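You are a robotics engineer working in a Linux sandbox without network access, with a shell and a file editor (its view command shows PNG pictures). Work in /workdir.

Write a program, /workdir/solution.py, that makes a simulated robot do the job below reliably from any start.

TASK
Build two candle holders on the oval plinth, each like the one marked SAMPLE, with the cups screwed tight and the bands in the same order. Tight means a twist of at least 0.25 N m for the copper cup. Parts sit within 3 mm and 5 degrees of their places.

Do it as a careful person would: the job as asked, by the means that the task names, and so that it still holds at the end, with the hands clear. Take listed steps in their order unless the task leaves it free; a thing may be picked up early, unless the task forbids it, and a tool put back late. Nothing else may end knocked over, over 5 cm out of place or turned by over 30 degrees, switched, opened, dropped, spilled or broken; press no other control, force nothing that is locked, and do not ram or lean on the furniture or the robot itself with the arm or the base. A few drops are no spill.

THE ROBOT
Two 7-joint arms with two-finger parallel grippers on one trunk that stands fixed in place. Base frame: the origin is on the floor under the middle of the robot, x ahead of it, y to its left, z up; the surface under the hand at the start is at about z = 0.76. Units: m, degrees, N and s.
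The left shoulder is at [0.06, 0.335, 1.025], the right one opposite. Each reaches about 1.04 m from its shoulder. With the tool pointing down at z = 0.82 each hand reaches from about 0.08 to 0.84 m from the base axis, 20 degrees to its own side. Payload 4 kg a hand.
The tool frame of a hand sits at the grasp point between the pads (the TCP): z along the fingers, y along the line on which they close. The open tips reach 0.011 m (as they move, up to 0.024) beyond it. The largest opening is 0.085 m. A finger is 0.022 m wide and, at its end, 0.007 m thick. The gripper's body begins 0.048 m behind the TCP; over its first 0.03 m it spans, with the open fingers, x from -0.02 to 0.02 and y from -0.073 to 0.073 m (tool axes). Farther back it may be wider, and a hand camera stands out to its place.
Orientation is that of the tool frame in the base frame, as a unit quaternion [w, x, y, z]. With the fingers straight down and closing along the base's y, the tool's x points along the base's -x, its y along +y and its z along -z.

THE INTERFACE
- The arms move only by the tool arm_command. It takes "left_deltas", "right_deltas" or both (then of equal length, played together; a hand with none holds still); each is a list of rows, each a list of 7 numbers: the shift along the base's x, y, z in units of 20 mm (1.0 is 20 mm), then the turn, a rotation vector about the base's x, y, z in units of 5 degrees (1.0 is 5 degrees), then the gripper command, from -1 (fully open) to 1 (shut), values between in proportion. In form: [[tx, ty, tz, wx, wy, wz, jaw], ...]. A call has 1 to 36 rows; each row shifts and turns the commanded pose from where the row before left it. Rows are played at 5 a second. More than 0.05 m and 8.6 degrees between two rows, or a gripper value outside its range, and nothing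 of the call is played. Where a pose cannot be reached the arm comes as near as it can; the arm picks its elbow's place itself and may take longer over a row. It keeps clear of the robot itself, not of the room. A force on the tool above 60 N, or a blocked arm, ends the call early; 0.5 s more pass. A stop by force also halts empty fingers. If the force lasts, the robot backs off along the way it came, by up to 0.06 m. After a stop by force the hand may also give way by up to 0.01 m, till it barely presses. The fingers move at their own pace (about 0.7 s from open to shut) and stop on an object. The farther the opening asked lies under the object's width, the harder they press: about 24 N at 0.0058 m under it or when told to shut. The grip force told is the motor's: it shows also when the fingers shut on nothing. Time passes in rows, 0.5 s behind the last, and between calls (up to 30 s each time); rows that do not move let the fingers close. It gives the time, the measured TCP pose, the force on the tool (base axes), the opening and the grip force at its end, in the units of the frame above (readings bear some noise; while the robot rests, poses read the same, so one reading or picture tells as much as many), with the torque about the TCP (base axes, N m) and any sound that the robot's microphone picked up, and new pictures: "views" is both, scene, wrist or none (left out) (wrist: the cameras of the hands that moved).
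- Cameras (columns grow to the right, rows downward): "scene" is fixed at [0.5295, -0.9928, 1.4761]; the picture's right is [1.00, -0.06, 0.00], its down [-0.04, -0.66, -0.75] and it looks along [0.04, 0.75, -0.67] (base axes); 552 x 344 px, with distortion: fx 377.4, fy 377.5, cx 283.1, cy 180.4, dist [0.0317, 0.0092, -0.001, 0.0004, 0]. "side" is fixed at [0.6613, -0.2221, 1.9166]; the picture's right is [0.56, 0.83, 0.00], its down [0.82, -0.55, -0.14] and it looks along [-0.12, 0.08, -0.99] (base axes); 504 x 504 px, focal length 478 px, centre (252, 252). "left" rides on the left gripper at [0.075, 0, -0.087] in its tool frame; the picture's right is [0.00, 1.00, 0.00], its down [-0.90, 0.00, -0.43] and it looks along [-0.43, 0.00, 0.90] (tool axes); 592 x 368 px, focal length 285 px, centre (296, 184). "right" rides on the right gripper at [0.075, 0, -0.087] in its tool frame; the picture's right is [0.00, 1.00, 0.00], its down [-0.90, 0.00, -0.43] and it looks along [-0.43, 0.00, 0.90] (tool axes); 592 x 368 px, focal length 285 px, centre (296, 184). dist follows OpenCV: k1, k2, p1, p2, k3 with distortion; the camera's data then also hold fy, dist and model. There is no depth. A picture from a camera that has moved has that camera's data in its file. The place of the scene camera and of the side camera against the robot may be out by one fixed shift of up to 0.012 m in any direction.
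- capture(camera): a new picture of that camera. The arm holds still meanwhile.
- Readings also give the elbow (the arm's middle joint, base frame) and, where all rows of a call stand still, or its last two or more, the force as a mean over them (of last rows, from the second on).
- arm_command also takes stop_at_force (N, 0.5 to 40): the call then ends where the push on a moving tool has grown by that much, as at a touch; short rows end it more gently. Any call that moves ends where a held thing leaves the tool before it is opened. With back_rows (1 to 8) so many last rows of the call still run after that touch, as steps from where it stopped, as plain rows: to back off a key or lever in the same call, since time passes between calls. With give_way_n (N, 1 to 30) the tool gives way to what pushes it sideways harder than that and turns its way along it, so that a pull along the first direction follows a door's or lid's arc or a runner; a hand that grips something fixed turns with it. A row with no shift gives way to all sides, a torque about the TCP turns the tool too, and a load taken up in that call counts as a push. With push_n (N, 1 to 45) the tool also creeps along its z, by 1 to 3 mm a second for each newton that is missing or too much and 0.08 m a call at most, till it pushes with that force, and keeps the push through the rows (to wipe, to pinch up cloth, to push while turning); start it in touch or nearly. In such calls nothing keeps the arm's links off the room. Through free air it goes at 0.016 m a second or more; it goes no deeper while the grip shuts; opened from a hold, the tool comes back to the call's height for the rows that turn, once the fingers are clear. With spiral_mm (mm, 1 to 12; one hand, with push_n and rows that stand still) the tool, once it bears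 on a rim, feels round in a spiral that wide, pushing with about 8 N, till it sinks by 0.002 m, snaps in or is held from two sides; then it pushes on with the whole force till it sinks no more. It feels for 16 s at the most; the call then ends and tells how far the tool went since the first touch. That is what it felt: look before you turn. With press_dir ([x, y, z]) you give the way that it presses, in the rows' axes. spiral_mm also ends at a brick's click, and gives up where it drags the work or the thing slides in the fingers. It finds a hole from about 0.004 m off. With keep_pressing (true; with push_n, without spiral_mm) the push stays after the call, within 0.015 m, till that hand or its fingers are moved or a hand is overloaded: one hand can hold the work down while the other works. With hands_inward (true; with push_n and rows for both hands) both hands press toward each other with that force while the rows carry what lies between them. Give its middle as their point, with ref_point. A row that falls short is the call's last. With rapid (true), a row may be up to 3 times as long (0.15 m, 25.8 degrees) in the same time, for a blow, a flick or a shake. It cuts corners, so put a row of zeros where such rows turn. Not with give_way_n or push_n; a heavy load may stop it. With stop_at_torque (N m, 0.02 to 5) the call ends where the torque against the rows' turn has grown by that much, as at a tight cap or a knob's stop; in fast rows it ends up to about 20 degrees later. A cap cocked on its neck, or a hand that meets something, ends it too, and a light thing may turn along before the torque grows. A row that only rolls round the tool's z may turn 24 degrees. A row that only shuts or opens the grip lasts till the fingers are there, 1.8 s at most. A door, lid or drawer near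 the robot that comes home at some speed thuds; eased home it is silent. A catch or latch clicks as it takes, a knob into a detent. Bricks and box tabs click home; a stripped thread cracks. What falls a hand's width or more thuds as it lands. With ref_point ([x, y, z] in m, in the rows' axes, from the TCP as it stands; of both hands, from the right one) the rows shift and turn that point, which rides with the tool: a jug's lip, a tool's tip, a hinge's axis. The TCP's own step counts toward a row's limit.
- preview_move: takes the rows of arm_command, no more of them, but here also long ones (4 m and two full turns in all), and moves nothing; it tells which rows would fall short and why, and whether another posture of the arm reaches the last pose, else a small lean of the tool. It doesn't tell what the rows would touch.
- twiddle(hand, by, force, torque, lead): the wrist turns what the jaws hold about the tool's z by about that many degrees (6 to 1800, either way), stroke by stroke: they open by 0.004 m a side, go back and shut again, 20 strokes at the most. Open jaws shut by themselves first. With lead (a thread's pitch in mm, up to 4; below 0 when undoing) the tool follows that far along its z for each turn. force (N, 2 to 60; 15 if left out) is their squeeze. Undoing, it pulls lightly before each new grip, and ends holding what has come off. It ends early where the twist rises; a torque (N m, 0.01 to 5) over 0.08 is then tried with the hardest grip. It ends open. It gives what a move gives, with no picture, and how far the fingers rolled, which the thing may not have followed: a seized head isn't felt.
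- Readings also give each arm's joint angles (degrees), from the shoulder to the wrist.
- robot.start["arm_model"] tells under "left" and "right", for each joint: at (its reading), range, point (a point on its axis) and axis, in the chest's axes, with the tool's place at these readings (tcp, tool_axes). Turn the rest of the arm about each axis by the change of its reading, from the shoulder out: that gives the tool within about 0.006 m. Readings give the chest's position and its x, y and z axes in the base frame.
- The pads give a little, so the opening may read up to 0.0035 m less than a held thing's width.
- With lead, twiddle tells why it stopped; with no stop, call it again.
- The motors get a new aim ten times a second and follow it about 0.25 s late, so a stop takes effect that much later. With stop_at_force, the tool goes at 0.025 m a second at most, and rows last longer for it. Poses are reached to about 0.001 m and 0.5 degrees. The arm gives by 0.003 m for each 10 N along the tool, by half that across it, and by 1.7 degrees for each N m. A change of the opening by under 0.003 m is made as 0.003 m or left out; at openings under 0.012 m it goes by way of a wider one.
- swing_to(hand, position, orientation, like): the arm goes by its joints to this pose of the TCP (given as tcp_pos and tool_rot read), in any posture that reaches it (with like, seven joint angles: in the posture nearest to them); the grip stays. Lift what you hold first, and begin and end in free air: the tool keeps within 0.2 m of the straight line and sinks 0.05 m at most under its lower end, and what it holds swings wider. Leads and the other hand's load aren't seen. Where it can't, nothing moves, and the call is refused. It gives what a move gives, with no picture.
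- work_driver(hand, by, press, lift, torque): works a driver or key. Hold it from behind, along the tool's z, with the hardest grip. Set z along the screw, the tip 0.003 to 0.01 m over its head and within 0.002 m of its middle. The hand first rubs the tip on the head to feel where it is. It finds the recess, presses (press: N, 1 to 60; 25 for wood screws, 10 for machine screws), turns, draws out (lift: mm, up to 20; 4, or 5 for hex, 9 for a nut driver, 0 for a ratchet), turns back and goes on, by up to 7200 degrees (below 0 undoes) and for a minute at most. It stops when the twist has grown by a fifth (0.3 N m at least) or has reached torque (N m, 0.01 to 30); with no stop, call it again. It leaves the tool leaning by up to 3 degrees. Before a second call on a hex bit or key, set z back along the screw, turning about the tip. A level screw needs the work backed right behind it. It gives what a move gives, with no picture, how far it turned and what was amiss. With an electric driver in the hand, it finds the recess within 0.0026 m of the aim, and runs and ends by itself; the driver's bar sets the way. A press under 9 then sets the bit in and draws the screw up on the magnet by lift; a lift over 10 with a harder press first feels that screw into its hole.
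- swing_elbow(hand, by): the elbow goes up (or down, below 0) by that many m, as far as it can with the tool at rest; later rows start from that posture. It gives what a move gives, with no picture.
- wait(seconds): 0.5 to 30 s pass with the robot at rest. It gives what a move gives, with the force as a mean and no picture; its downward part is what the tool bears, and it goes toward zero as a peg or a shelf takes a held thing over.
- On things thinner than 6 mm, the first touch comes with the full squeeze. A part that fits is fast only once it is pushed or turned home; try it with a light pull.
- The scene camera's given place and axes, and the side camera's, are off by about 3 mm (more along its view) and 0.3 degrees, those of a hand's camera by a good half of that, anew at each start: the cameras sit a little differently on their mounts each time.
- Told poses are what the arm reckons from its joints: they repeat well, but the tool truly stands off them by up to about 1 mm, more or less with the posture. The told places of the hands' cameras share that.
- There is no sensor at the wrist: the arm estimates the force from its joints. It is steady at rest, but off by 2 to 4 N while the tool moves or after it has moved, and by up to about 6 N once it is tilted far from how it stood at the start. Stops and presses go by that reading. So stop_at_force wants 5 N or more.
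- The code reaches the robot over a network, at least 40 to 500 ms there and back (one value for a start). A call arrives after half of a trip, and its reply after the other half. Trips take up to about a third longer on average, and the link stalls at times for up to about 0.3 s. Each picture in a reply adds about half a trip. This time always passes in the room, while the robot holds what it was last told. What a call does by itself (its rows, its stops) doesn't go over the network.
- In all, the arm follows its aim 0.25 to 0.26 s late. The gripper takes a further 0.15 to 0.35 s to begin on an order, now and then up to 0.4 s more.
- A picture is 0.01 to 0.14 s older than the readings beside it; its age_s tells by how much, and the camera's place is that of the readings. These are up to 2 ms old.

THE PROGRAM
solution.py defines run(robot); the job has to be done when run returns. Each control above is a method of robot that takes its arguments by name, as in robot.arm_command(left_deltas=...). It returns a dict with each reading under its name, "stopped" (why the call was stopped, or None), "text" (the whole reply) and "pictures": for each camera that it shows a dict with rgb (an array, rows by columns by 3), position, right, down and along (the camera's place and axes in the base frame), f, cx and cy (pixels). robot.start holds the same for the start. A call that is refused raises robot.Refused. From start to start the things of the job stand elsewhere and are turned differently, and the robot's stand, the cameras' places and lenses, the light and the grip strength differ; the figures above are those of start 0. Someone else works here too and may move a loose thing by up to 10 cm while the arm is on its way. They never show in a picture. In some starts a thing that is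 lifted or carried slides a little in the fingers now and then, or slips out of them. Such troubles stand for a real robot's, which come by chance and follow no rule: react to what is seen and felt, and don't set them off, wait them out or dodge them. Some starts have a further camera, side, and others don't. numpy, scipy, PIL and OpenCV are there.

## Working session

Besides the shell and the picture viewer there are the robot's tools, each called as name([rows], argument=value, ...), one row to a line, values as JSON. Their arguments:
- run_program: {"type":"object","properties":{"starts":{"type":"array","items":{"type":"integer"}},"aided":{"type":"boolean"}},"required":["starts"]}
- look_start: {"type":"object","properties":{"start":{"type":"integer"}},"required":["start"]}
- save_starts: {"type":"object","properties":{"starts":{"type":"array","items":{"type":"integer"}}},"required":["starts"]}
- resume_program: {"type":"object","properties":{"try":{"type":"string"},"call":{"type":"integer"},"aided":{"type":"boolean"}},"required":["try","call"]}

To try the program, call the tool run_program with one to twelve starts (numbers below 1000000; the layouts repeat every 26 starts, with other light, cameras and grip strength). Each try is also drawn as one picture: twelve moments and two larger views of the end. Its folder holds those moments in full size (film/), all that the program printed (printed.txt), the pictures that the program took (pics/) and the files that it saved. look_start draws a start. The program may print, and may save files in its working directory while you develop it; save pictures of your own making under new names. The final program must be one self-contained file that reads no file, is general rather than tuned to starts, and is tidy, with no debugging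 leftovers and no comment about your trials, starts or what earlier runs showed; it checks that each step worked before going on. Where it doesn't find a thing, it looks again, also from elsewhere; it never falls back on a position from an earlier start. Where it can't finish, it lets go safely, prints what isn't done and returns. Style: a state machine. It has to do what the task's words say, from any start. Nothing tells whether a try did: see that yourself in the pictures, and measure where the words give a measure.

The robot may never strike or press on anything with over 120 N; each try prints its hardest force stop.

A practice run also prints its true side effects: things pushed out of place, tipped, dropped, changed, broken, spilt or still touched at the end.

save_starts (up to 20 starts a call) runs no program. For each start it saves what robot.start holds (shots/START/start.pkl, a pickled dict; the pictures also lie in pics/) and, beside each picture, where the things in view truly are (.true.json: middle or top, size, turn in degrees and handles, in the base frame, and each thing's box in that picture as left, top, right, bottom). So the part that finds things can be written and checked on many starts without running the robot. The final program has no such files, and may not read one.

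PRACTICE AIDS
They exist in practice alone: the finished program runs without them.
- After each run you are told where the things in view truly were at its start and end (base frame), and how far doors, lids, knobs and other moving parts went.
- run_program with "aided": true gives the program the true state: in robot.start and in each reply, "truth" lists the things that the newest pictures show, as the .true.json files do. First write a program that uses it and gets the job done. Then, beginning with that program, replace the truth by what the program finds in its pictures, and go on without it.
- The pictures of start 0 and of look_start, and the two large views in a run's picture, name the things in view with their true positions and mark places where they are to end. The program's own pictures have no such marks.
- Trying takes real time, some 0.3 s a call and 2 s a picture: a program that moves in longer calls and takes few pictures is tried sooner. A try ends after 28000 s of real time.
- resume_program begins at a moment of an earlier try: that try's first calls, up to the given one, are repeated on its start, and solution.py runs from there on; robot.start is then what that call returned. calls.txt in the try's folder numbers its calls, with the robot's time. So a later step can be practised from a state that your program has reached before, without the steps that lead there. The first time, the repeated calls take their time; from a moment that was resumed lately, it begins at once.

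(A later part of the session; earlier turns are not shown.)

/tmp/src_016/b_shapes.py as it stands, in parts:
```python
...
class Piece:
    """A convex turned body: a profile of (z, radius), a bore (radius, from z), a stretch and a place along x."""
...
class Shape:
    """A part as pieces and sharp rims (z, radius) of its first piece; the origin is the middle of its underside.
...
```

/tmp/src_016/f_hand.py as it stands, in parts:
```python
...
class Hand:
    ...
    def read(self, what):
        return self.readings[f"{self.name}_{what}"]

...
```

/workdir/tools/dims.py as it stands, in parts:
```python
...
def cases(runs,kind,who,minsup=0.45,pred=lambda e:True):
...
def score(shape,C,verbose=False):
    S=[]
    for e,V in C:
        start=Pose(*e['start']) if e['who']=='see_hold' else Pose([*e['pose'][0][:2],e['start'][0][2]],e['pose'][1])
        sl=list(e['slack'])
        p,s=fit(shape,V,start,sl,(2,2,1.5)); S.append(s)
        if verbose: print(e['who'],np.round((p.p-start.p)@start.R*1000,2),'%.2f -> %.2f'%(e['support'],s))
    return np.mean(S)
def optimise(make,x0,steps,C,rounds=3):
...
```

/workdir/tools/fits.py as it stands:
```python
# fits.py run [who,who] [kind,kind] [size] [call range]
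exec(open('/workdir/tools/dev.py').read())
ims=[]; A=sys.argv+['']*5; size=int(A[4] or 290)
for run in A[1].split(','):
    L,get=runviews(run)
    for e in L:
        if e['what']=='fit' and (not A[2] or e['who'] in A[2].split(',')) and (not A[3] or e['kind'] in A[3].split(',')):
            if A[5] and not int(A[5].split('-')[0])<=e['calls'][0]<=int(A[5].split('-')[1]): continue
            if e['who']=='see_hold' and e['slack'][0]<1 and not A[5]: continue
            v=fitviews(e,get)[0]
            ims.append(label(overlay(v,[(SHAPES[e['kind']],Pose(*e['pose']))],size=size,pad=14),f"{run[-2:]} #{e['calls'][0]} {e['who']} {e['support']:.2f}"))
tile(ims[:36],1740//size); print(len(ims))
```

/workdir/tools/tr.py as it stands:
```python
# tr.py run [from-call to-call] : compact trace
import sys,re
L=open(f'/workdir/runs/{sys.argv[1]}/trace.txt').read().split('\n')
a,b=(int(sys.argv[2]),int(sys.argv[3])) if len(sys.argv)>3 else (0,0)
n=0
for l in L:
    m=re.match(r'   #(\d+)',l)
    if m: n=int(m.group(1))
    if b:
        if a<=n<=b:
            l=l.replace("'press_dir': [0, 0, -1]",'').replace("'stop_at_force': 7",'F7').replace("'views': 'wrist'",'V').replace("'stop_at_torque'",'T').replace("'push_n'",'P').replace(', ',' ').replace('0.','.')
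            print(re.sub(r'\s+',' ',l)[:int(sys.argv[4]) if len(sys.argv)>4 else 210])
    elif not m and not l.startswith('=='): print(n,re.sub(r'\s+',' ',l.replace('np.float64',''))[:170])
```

View /workdir/view/a.png

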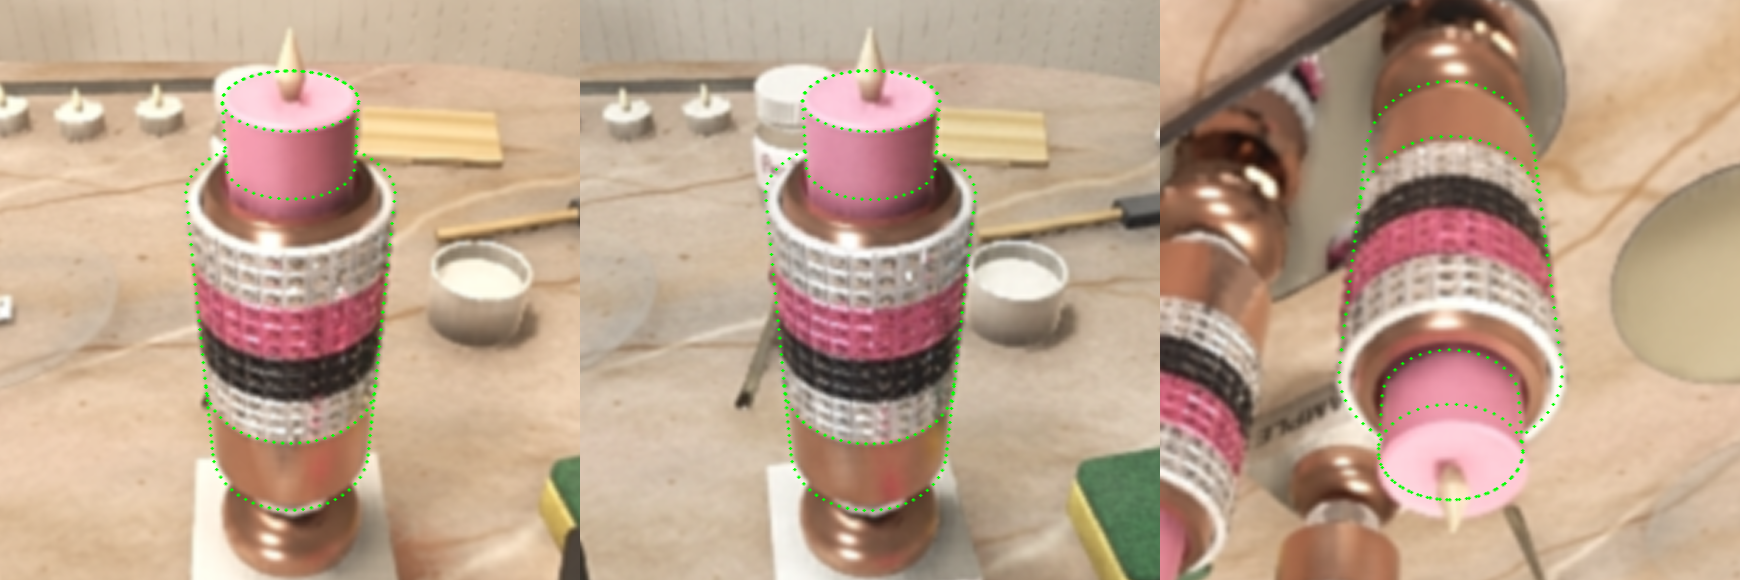

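```bash
cd /workdir && python3 tools/tr.py 016_start1 | grep -A30 "move.*cup" | tail -12; python3 tools/tr.py 016_start1 228 243 190; echo; python3 tools/tr.py 016_start2 | grep -v "fit" | cut -c1-200; grep -n "not in the fingers" -B12 runs/016_start2/trace.txt | cut -c1-200 | head -16
```

```text
217  move right cup [ 0.6331 -0.3382 0.7901] -> [ 0.5345 -0.0006 0.76 ] tilt 70 rolls -59 15 cost 0.72 None cpu 0.7
218  fit pick cup p [ 0.634 -0.3379 0.79 ] moved [ 0.9 0.3 -0.1] tilt 93.2 sup 0.62
223  fit see_hold cup p [ 0.5364 -0.0007 0.7761] moved [0.5 1.2 0.7] tilt 0.8 sup 0.42
223  fit see_hold cup p [0.5376 0.0015 0.7734] moved [-0.6 0.6 -0.1] tilt 3.1 sup 0.66
228  move right cup [ 0.5345 -0.0006 0.76 ] -> [ 0.6395 -0.1506 0.818 ] tilt 0 rolls 0 0 cost 0.51 ((165.0), (-120.0)) cpu 0.2
229  fit pick cup p [ 0.5346 -0.0004 0.7593] moved [ 0.2 0.2 -0.7] tilt 0.0 sup 0.75
234  fit see_hold cup p [ 0.5959 -0.1639 0.8426] moved [-0.9 -0. -0.2] tilt 0.5 sup 0.63
234  fit see_hold cup p [ 0.5955 -0.1641 0.8421] moved [-0.3 0.1 0.4] tilt 0.5 sup 0.63
234  fit see_seat plinth p [ 0.6399 -0.0947 0.759 ] moved [-0.2 -0.1 0.4] tilt 0.0 sup 0.96
241 !! screw Trouble('the right arm fell short')
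243 !! stop Trouble('the right arm fell short')
243 
 #228 preview_move every row is in reach
 move right cup [ .5345 -.0006 .76 ] -> [ .6395 -.1506 .818 ] tilt 0 rolls 0 0 cost .51 (np.float64(165.0) np.float64(-12.0)) cpu .2
== pick ('cup' 1)
 #229 t=597 r n=19 {V} p [.5342 -.0 .9108] F [-1.2 -1.0 -1.5] T [-.18 -.23 .31] gap .0624 q [8 59 -67 67 -128 -84 148] 
 fit pick cup p [ .5346 -.0004 .7593] moved [ .2 .2 -.7] tilt .0 sup .75
 #230 t=600 r n=1 p [.5352 -.0005 .9108] F [-1.6 -1.5 -1.9] T [-.05 -.24 .25] gap .0624 q [8 59 -67 67 -128 -84 148] 
 #231 t=600 r n=1 p [.5339 -.0001 .9108] F [-1.2 -2.0 -1.8] T [.0 -.25 .27] gap .0624 q [8 59 -67 68 -128 -84 148] 
 #232 t=603 r n=11 {F7} p [.5351 -.0004 .8574] F [1.2 -1.4 -.6] T [-.11 .05 .09] gap .0624 q [8 63 -65 71 -125 -79 146] 
 #233 t=605 r n=1 p [.5349 -.0002 .8583] F [.3 -.6 -1.0] T [-.28 .02 .03] gap .0488 q [8 62 -65 71 -125 -79 146] 
== line_up ('cup' 1)
 #234 t=608 r n=15 {V} p [.5971 -.1645 .9418] F [-1.8 -.9 -2.1] T [-.27 -.42 .05] gap .0488 q [-11 55 -68 68 -130 -86 149] 
 fit see_hold cup p [ .5959 -.1639 .8426] moved [-.9 -. -.2] tilt .5 sup .63
 fit see_hold cup p [ .5955 -.1641 .8421] moved [-.3 .1 .4] tilt .5 sup .63
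 fit see_seat plinth p [ .6399 -.0947 .759 ] moved [-.2 -.1 .4] tilt .0 sup .96
== put_on ('cup' 1)
 #235 t=610 r n=1 p [.6409 -.1495 .9413] F [-2.3 -4.2 -2.9] T [.22 -.19 .03] gap .0488 q [-4 59 -65 55 -128 -91 154] 
 #236 t=611 r n=2 p [.6417 -.1496 .9294] F [-1.0 -2.2 -2.7] T [-.08 -.1 .1] gap .0488 q [-5 60 -65 56 -128 -90 154] 
 #237 t=612 r n=1 p [.6415 -.1495 .9295] F [-1.0 -2.1 -2.5] T [-.08 -.11 .09] gap .0488 q [-5 60 -65 56 -128 -90 154] 
 #238 t=614 r n=9 {F7} p [.6413 -.1506 .9204] F [.5 -6.2 -1.5] T [.23 -.19 .05] gap .0488 q [-5 60 -65 57 -128 -88 153] 
== screw ('cup' 1)
 #239 t=618 r n=15 {P: 12 T: .3} p [.6405 -.1515 .9198] F [-1.3 -5.4 1.0] T [-.07 .35 .04] gap .0488 q [-1 54 -46 58 -145 -80 40] 
 #240 t=621 r n=1 p [.6405 -.1515 .9198] F [.7 -1.7 -.3] T [-.1 .13 -.01] gap .062 q [-1 54 -46 58 -145 -80 40] 
 #241 t=626 r n=36 p [.6398 -.1496 .9205] F [-1.5 -2.8 -2.1] T [-.18 -.27 .0] gap .062 q [-6 77 -104 58 -93 -109 175] [('right hand out of reach approached as far as the arm can' 'row 20 (ro
!! screw Trouble('the right arm fell short')
== recover ('cup' 1)
 #242 t=626 r n=1 p [.6397 -.1495 .9206] F [-1.4 -2.8 -2.0] T [-.18 -.26 .0] gap .062 q [-6 77 -104 58 -93 -109 175] 
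== stop ('cup' 1)
 #243 t=628 r n=29 p [.6383 -.1491 .9412] F [.9 -1.3 -2.2] T [-.13 -.12 .0] gap .062 q [-3 80 -116 56 -83 -117 175] [('right hand out of reach approached as far as the arm can' 'row 2 (row 2
!! stop Trouble('the right arm fell short')


12  parts [('candle', [0.645, -0.304], 0.9, ''), ('silver band', [0.542, -0.465], 0.89, ''), ('foot', [0.544, -0.386], 0.88, ''), ('pink band', [0.748, -0.318], 0.86, ''), (
15  move left foot [0.709 0.3046 0.7596] -> [ 0.7321 -0.084 0.776 ] tilt 25 rolls 45 0 cost 3.08 None cpu 1.1
32  move right foot [ 0.5444 -0.3863 0.7605] -> [ 0.7293 -0.1918 0.776 ] tilt 0 rolls -30 0 cost 3.44 None cpu 0.3
47  move right bead [ 0.6249 -0.0529 0.7599] -> [ 0.732 -0.083 0.796] tilt 15 rolls -30 0 cost 0.41 None cpu 0.2
62  move right bead [ 0.6026 -0.2412 0.76 ] -> [ 0.7292 -0.1931 0.796 ] tilt 15 rolls -60 0 cost 0.45 None cpu 0.2
77  move right cup [ 0.6176 -0.5067 0.7902] -> [ 0.5824 -0.1423 0.76 ] tilt 80 rolls -51 61 cost 0.96 None cpu 0.6
88  move right cup [ 0.5824 -0.1423 0.76 ] -> [ 0.7324 -0.0823 0.818 ] tilt 15 rolls 30 0 cost 1.73 ((45.0), (-45.0)) cpu 0.3
252  move right silver band [0.5893 0.2332 0.7595] -> [ 0.7329 -0.0835 0.852 ] tilt 25 rolls -15 0 cost 1.00 None cpu 0.1
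267  move right black band [0.7339 0.0441 0.7591] -> [ 0.7329 -0.0835 0.87 ] tilt 15 rolls 0 0 cost 0.94 None cpu 0.1
272 !! pick Trouble('the black band is not in the fingers')
284  parts [('silver band', [0.542, -0.465], 0.88, ''), ('silver band', [0.544, -0.002], 0.85, ''), ('candle', [0.645, -0.305], 0.85, ''), ('candle', [0.656, 0.046], 0.84, ''
285  move right black band [0.7601 0.0935 0.7589] -> [ 0.7349 -0.0819 0.87 ] tilt 25 rolls 0 0 cost 1.28 None cpu 0.1
301  move right pink band [0.5793 0.1045 0.7588] -> [ 0.7349 -0.0819 0.888 ] tilt 15 rolls 0 0 cost 0.57 None cpu 0.2
316  move right silver band [ 0.544 -0.0021 0.7595] -> [ 0.7349 -0.0819 0.906 ] tilt 15 rolls -45 0 cost 0.60 None cpu 0.2
330 !! choose Trouble('no way to take a cup')
341  parts [('silver band', [0.543, -0.466], 0.88, ''), ('candle', [0.657, 0.046], 0.88, ''), ('candle', [0.645, -0.305], 0.87, ''), ('pink band', [0.748, -0.318], 0.85, ''),
341 !! choose Trouble('no way to take a cup')
352  parts [('candle', [0.645, -0.305], 0.9, ''), ('silver band', [0.542, -0.465], 0.87, ''), ('candle', [0.656, 0.046], 0.87, ''), ('pink band', [0.748, -0.318], 0.86, ''), 
352 !! choose Trouble('no way to take a cup')
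353 
342-   #266 t=560 r n=23 {'views': 'wrist'} p [0.6765, -0.0564, 0.9671] F [1.3, -1.6, -0.1] T [0.05, 0.06, 0.09] gap 0.0848 q [22, 48, -21, 54, 34, 73, 112]  
343-   fit check band p [ 0.7335 -0.0825  0.8527] moved [0.6 1.  0.7] tilt 1.0 sup 0.48
344-== choose ('silver band', 1)
345-   #267 preview_move every row is in reach
346-  move right black band [0.7339 0.0441 0.7591] -> [ 0.7329 -0.0835  0.87  ] tilt 15 rolls 0 0 cost 0.94 None cpu 0.1
347-== pick ('black band', 1)
348-   #268 t=565 r n=21 {'views': 'wrist'} p [0.7328, 0.0447, 0.8332] F [-1.7, -0.4, 1.1] T [-0.07, -0.38, -0.12] gap 0.072 q [28, 66, -4, 37, 4, 63, -1]  
349-   fit pick band p [0.7334 0.0451 0.7598] moved [0.5 0.1 0.8] tilt 0.0 sup 0.81
350-   #269 t=567 r n=1  p [0.7321, 0.0427, 0.8325] F [-0.4, 0.6, 0.1] T [-0.17, -0.2, -0.05] gap 0.072 q [28, 65, -4, 37, 4, 62, -1]  
351-   #270 t=568 r n=1  p [0.7313, 0.0443, 0.834] F [-1.7, -0.3, 1.0] T [-0.16, -0.38, -0.02] gap 0.072 q [28, 65, -4, 38, 4, 62, -2]  
352-   #271 t=571 r n=11 {'stop_at_force': 7} p [0.7314, 0.0443, 0.7826] F [-0.8, -1.0, 0.3] T [-0.01, -0.19, 0.08] gap 0.072 q [28, 68, -4, 40, 4, 57, -1]  
353-   #272 t=573 r n=1  p [0.7321, 0.0432, 0.7857] F [0.2, -3.7, 3.7] T [-0.04, 0.19, 0.14] gap 0.0 q [28, 68, -4, 40, 4, 58, -1]  
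354:!! pick Trouble('the black band is not in the fingers')
```

```bash
cd /workdir
python3 tools/fits.py 016_start2,016_start13 pick,see_hold,see_seat cup 290
```

```text
26
```

View /workdir/view/a.png

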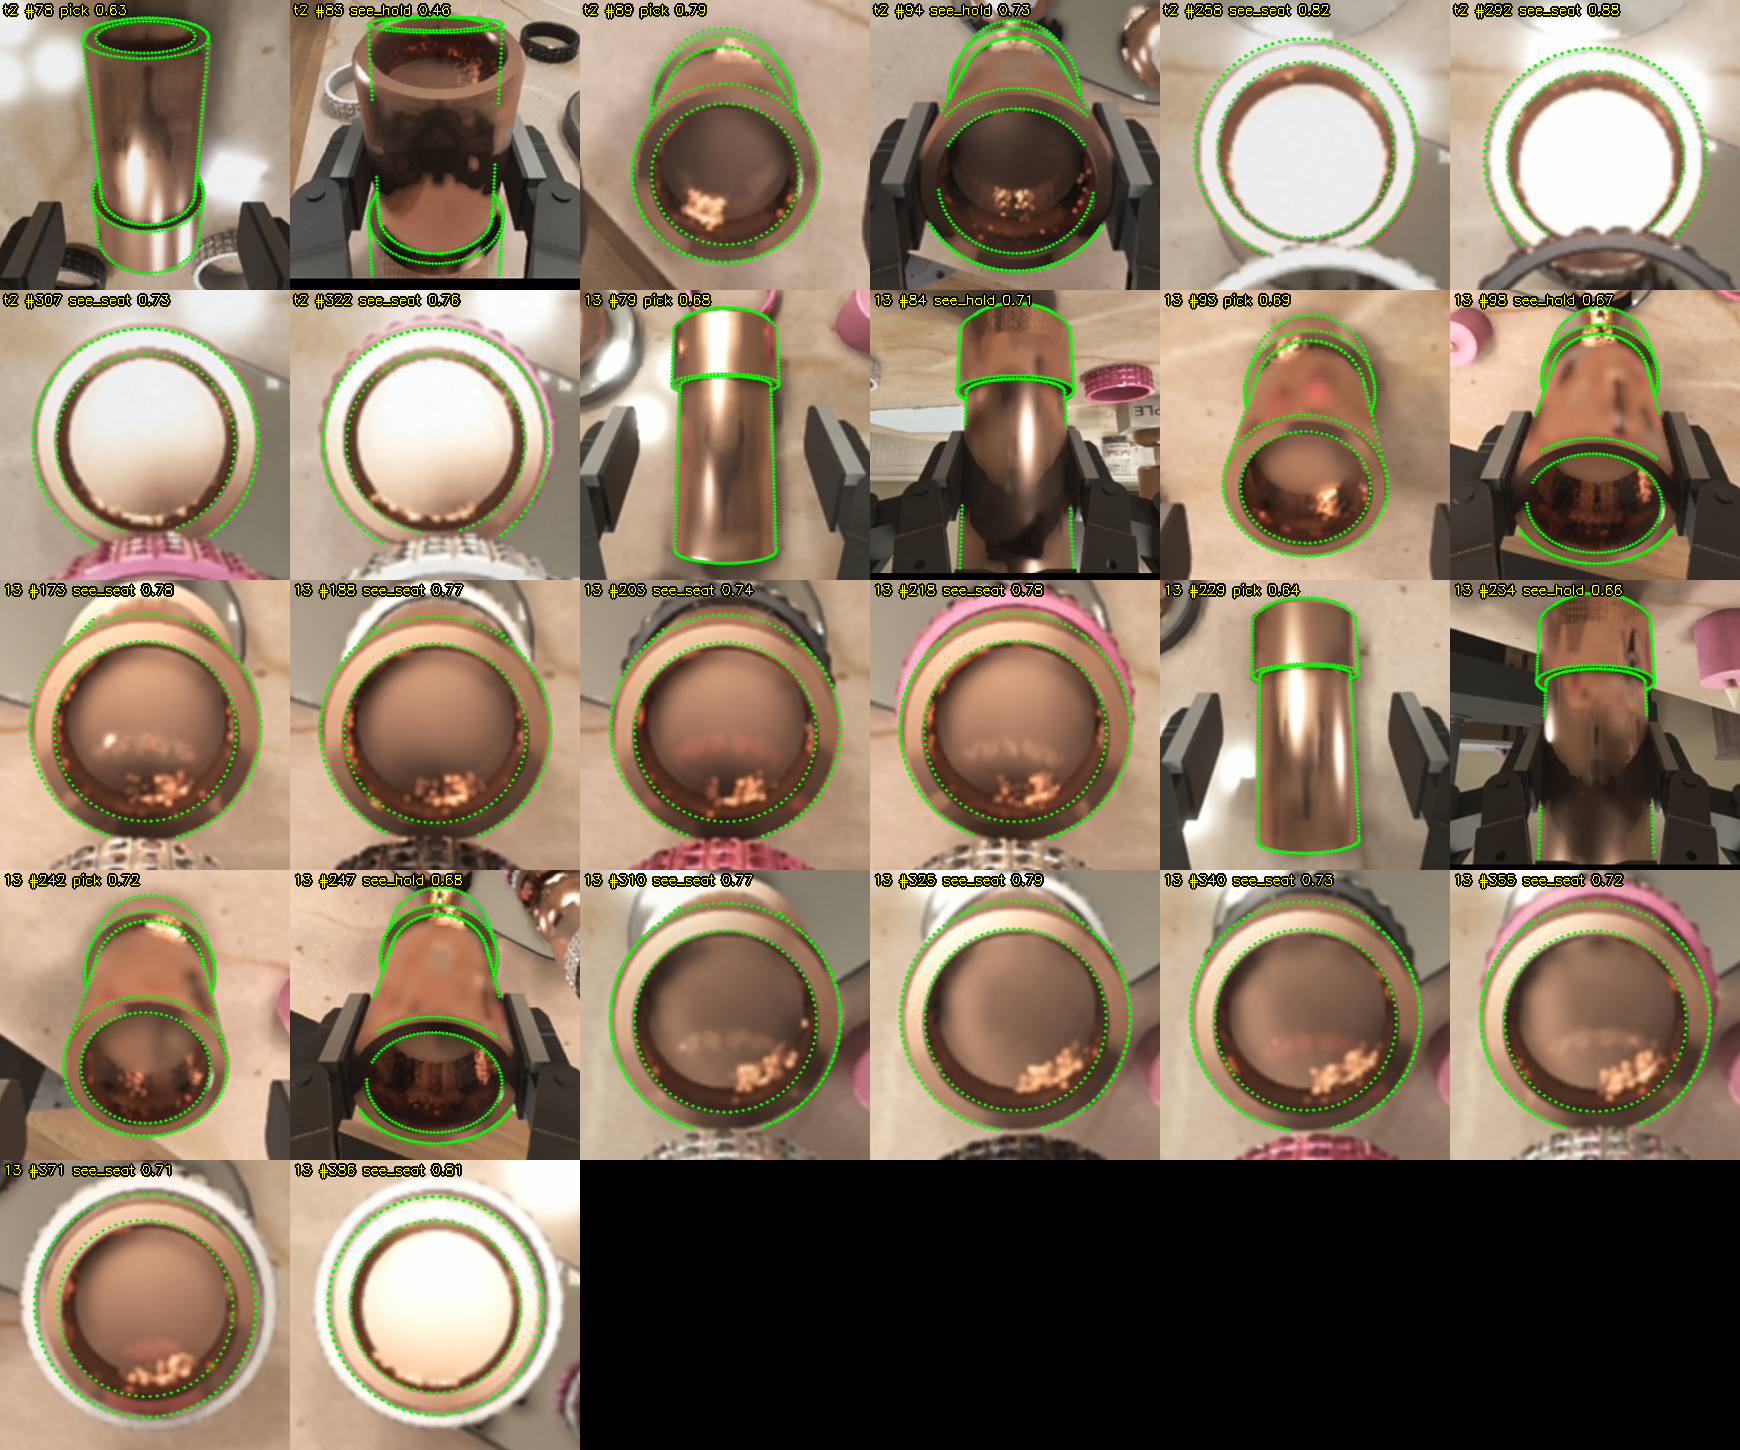

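```bash
cd /workdir && python3 tools/tr.py 016_start2 77 89 170; cat > /tmp/d1.py <<'E'
exec(open('/workdir/tools/dims.py').read())
R=['016_start1','016_start2','016_start13']
C=cases(R,'cup',('pick','see_hold','see_seat','check'),0.5); print(len(C))
def make(r,c,ch,ri,R,h,b,bh,H,top):
    return Shape([Piece([(h, r), (H-ch, r),(H,r-c)]), Piece([(0, R-b), (bh, R), (h, R)])],[(H, ri), (h, R), (h, r)]+[[(H-ch,r)],[(H,r-c)],[],[(H-ch,r),(H,r-c)]][int(top)])
for top in (0,1,2,3):
    x=optimise(make,(24,2.5,2.5,19,28.3,36,3,3,113,top),(0.2,0.6,0.6,0.2,0.3,0.8,1,1,0.5,0),C[::2],3); print()
E
time python3 /tmp/d1.py
```

```text
 #77 preview_move every row is in reach
 move right cup [ .6176 -.5067 .7902] -> [ .5824 -.1423 .76 ] tilt 80 rolls -51 61 cost .96 None cpu .6
== pick ('cup' 1)
 #78 t=210 r n=23 {V} p [.6368 -.5727 .853] F [-1.0 -.4 .1] T [-.17 -.42 .02] gap .0619 q [-36 64 -28 42 14 86 -55] 
 fit pick cup p [ .6177 -.5057 .7894] moved [-.9 . -.8] tilt 93.2 sup .63
 #79 t=211 r n=1 p [.6391 -.5734 .8534] F [.8 .3 1.0] T [-.21 -.05 .01] gap .0619 q [-36 64 -28 41 15 86 -54] 
 #80 t=212 r n=1 p [.6393 -.5718 .8524] F [.1 -.1 1.0] T [-.11 -.04 .21] gap .0619 q [-35 64 -28 40 14 87 -54] 
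 #81 t=215 r n=12 {F7} p [.6375 -.5735 .795] F [1.4 -.3 1.6] T [.0 .1 .15] gap .0619 q [-36 67 -27 45 15 79 -54] 
 #82 t=217 r n=1 p [.6379 -.5734 .7951] F [1.4 -.8 1.4] T [-.01 .04 .1] gap .0488 q [-36 67 -27 45 14 79 -54] 
== set_down ('cup' 1)
 #83 t=223 r n=29 {V} p [.5821 -.1514 .8455] F [-.9 3.4 -1.8] T [-.33 -.05 -.02] gap .0488 q [-53 109 -89 93 34 41 79] 
 fit see_hold cup p [ .583 -.1418 .7747] moved [ .3 -.5 -.6] tilt .2 sup .63
 fit see_hold cup p [ .5806 -.1545 .776 ] moved [.2 .1 .2] tilt 2.0 sup .46
 #84 t=225 r n=1 p [.5822 -.1512 .8447] F [-1.6 3.2 -1.6] T [-.31 -.15 -.13] gap .0488 q [-53 109 -89 93 34 41 79] 
 #85 t=226 r n=1 p [.581 -.152 .8455] F [-1.1 2.1 -1.4] T [-.2 -.17 .05] gap .0488 q [-53 109 -88 94 34 41 79] 
 #86 t=228 r n=9 {F7} p [.5804 -.1528 .8295] F [.0 2.6 4.3] T [-.57 -.13 .31] gap .0488 q [-53 111 -88 93 34 41 80] 
 #87 t=230 r n=1 p [.5803 -.1527 .8295] F [-1.0 2.5 1.5] T [-.47 -.03 .31] gap .0619 q [-53 111 -88 93 34 41 80] 
== choose ('cup' 1)
 #88 preview_move every row is in reach
 move right cup [ .5824 -.1423 .76 ] -> [ .7324 -.0823 .818 ] tilt 15 rolls 30 0 cost 1.73 (np.float64(45.0) np.float64(-45.0)) cpu .3
== pick ('cup' 1)
 #89 t=234 r n=19 {V} p [.5806 -.1444 .9118] F [-.1 -1.0 1.0] T [.05 -.03 .08] gap .0616 q [-14 42 -50 90 32 49 8] 
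 fit pick cup p [ .5822 -.1432 .7594] moved [-.2 .1 -.6] tilt .0 sup .79
39
[ 24.    2.5   2.5  19.   28.3  36.    3.    3.  113.    0. ] 0.7024961120600655
[ 24.4   1.3   3.1  19.4  28.3  35.2   3.    3.  113.    0. ] 0.7613516650990324
[ 24.4    1.3    3.1   19.4   28.3   35.6    3.5    3.5  112.75   0.  ] 0.7676691272386141
[ 24.4     1.3     2.8    19.4    28.3    35.6     3.75    3.5   112.875   0.   ] 0.7691292473233255

[ 24.    2.5   2.5  19.   28.3  36.    3.    3.  113.    1. ] 0.5923505630044452
[ 25.2   2.5   6.1  19.2  28.6  36.    3.    3.  113.5   1. ] 0.7446191463446962
[ 25.2    2.2    5.8   19.3   28.75  35.6    3.     3.   113.     1.  ] 0.7741171432228693
[ 25.1     2.05    5.65   19.35   28.75   36.      3.25    3.5   113.125   1.   ] 0.7874607558916022

[ 24.    2.5   2.5  19.   28.3  36.    3.    3.  113.    2. ] 0.7382866270509688
[ 24.6   4.9   2.5  19.4  28.3  35.2   3.    3.  113.    2. ] 0.7900478024347091
[ 24.5    4.9    2.5   19.4   28.45  35.2    3.5    3.   113.     2.  ] 0.7932951422920904
[ 24.5     5.05    2.5    19.35   28.375  35.4     3.25    3.25  113.      2.   ] 0.795273694152838

[ 24.    2.5   2.5  19.   28.3  36.    3.    3.  113.    3. ] 0.5964443816555347
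[ 24.8   1.9   3.7  19.4  28.6  36.    4.    3.  113.    3. ] 0.7648986182836891
[ 24.8   1.6   4.   19.5  28.6  36.    3.5   3.  113.    3. ] 0.767934976414931
[ 24.8     1.6     3.55   19.45   28.6    36.      3.5     3.    113.125   3.   ] 0.7695133856145994

real	1m7.000s
user	1m6.371s
sys	0m0.517s
```

```bash
cd /workdir && cat > /tmp/d1.py <<'E'
exec(open('/workdir/tools/dims.py').read())
R=['016_start1','016_start2','016_start13']
C=cases(R,'cup',('pick','see_hold','see_seat','check'),0.5); print(len(C))
def make(r,c,ch,ri,R,h,b,bh,H,top):
    return Shape([Piece([(h, r), (H-ch, r),(H,r-c)]), Piece([(0, R-b), (bh, R), (h, R)])],[(H, ri), (h, R)]+[[(H-ch,r)],[(H,r-c)],[],[(H-ch,r),(H,r-c)]][int(top)])
for top in (1,2):
    x=optimise(make,(24.6,1.8,4,19.4,28.5,36,3,3,113,top),(0.2,0.4,1,0.1,0.2,0.5,0.5,1,0,0),C[1::2],3); print()
C=cases(R,'band',('pick','see_hold'),0.5)[::2]; print(len(C))
def make(R,ro,ri,H,lo,hi):
    return Shape([Piece([(0, ro),(lo,R),(H-hi,R), (H, ro)], bore=(ri, 0))], [(H, ro), (H, ri), (0, ri)])
x=optimise(make,(28.8,28.2,25.2,18,2,2),(0.3,0.2,0.2,0.4,1,1),C,3)
score(make(*x),C,True)
C=cases(R,'candle',('pick','see_hold'),0.5); print(len(C))
def make(r,H,c):
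    return Shape([Piece([(0, r),(H-c,r), (H, r-c)])], [(H, r-c)])
x=optimise(make,(17,38,0.3),(0.2,0.4,0.2),C,3)
E
time python3 /tmp/d1.py;  python3 tools/fits.py 016_start2,016_start13 see_hold,check band,candle,cup,foot,bead 290 250-330
```

```text
39
[ 24.6   1.8   4.   19.4  28.5  36.    3.    3.  113.    1. ] 0.7968490916132986
[ 24.8   1.8   5.   19.3  28.5  35.5   3.5   3.  113.    1. ] 0.8260091339280825
[ 24.8    1.8    5.    19.25  28.6   35.25   3.     2.5  113.     1.  ] 0.8335025276365445
[ 24.8     1.8     5.     19.275  28.55   35.25    2.875   2.5   113.      1.   ] 0.8342757185268955

[ 24.6   1.8   4.   19.4  28.5  36.    3.    3.  113.    2. ] 0.8012204372125696
[ 24.8   1.8   4.   19.3  28.5  35.5   3.5   3.  113.    2. ] 0.81353280430844
[ 24.7    1.6    3.5   19.35  28.5   35.5    3.25   3.   113.     2.  ] 0.8172537588751937
[ 24.65    1.5     3.25   19.325  28.45   35.5     3.25    3.    113.      2.   ] 0.8192917201521862

17
[28.8 28.2 25.2 18.   2.   2. ] 0.744925318899496
[29.1 28.4 25.6 17.6  1.   2. ] 0.7791944942581948
[29.1 28.4 25.6 17.6  1.   1.5] 0.7803573255195361
[29.1  28.4  25.55 17.6   1.25  1.5 ] 0.7810836359967285
pick [-0.22 -0.24 -0.16] 0.68 -> 0.62
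pick [-0.21  0.06 -0.21] 0.72 -> 0.73
pick [-0.2   0.04 -0.16] 0.84 -> 0.79
pick [-0.48  0.05 -0.1 ] 0.77 -> 0.72
pick [-0.43  0.    0.08] 0.80 -> 0.77
pick [-0.29 -0.08  0.29] 0.81 -> 0.84
see_hold [-0.04 -0.33 -0.18] 0.79 -> 0.82
see_hold [ 0.06 -0.48  0.87] 0.74 -> 0.77
see_hold [ 0.1  -0.16  0.31] 0.73 -> 0.72
see_hold [0.14 0.06 0.27] 0.71 -> 0.78
see_hold [-0.52  0.35 -0.17] 0.69 -> 0.82
see_hold [-0.09 -0.31  0.16] 0.76 -> 0.85
see_hold [-0.01  0.48  0.24] 0.76 -> 0.84
see_hold [-0.05  0.16  0.51] 0.70 -> 0.78
see_hold [-0.7   0.31 -0.29] 0.69 -> 0.81
see_hold [-0.41 -0.1  -0.23] 0.72 -> 0.82
see_hold [0.37 0.34 0.41] 0.71 -> 0.78
4
[17.  38.   0.3] 0.8220589091786625
[17.2 37.6 -0.1] 0.8718193653883167
[17.2 37.8 -0.1] 0.8721750789980082
[17.2 37.7 -0.1] 0.8739859998598427
19
real	0m25.147s
user	0m24.224s
sys	0m1.075s
```

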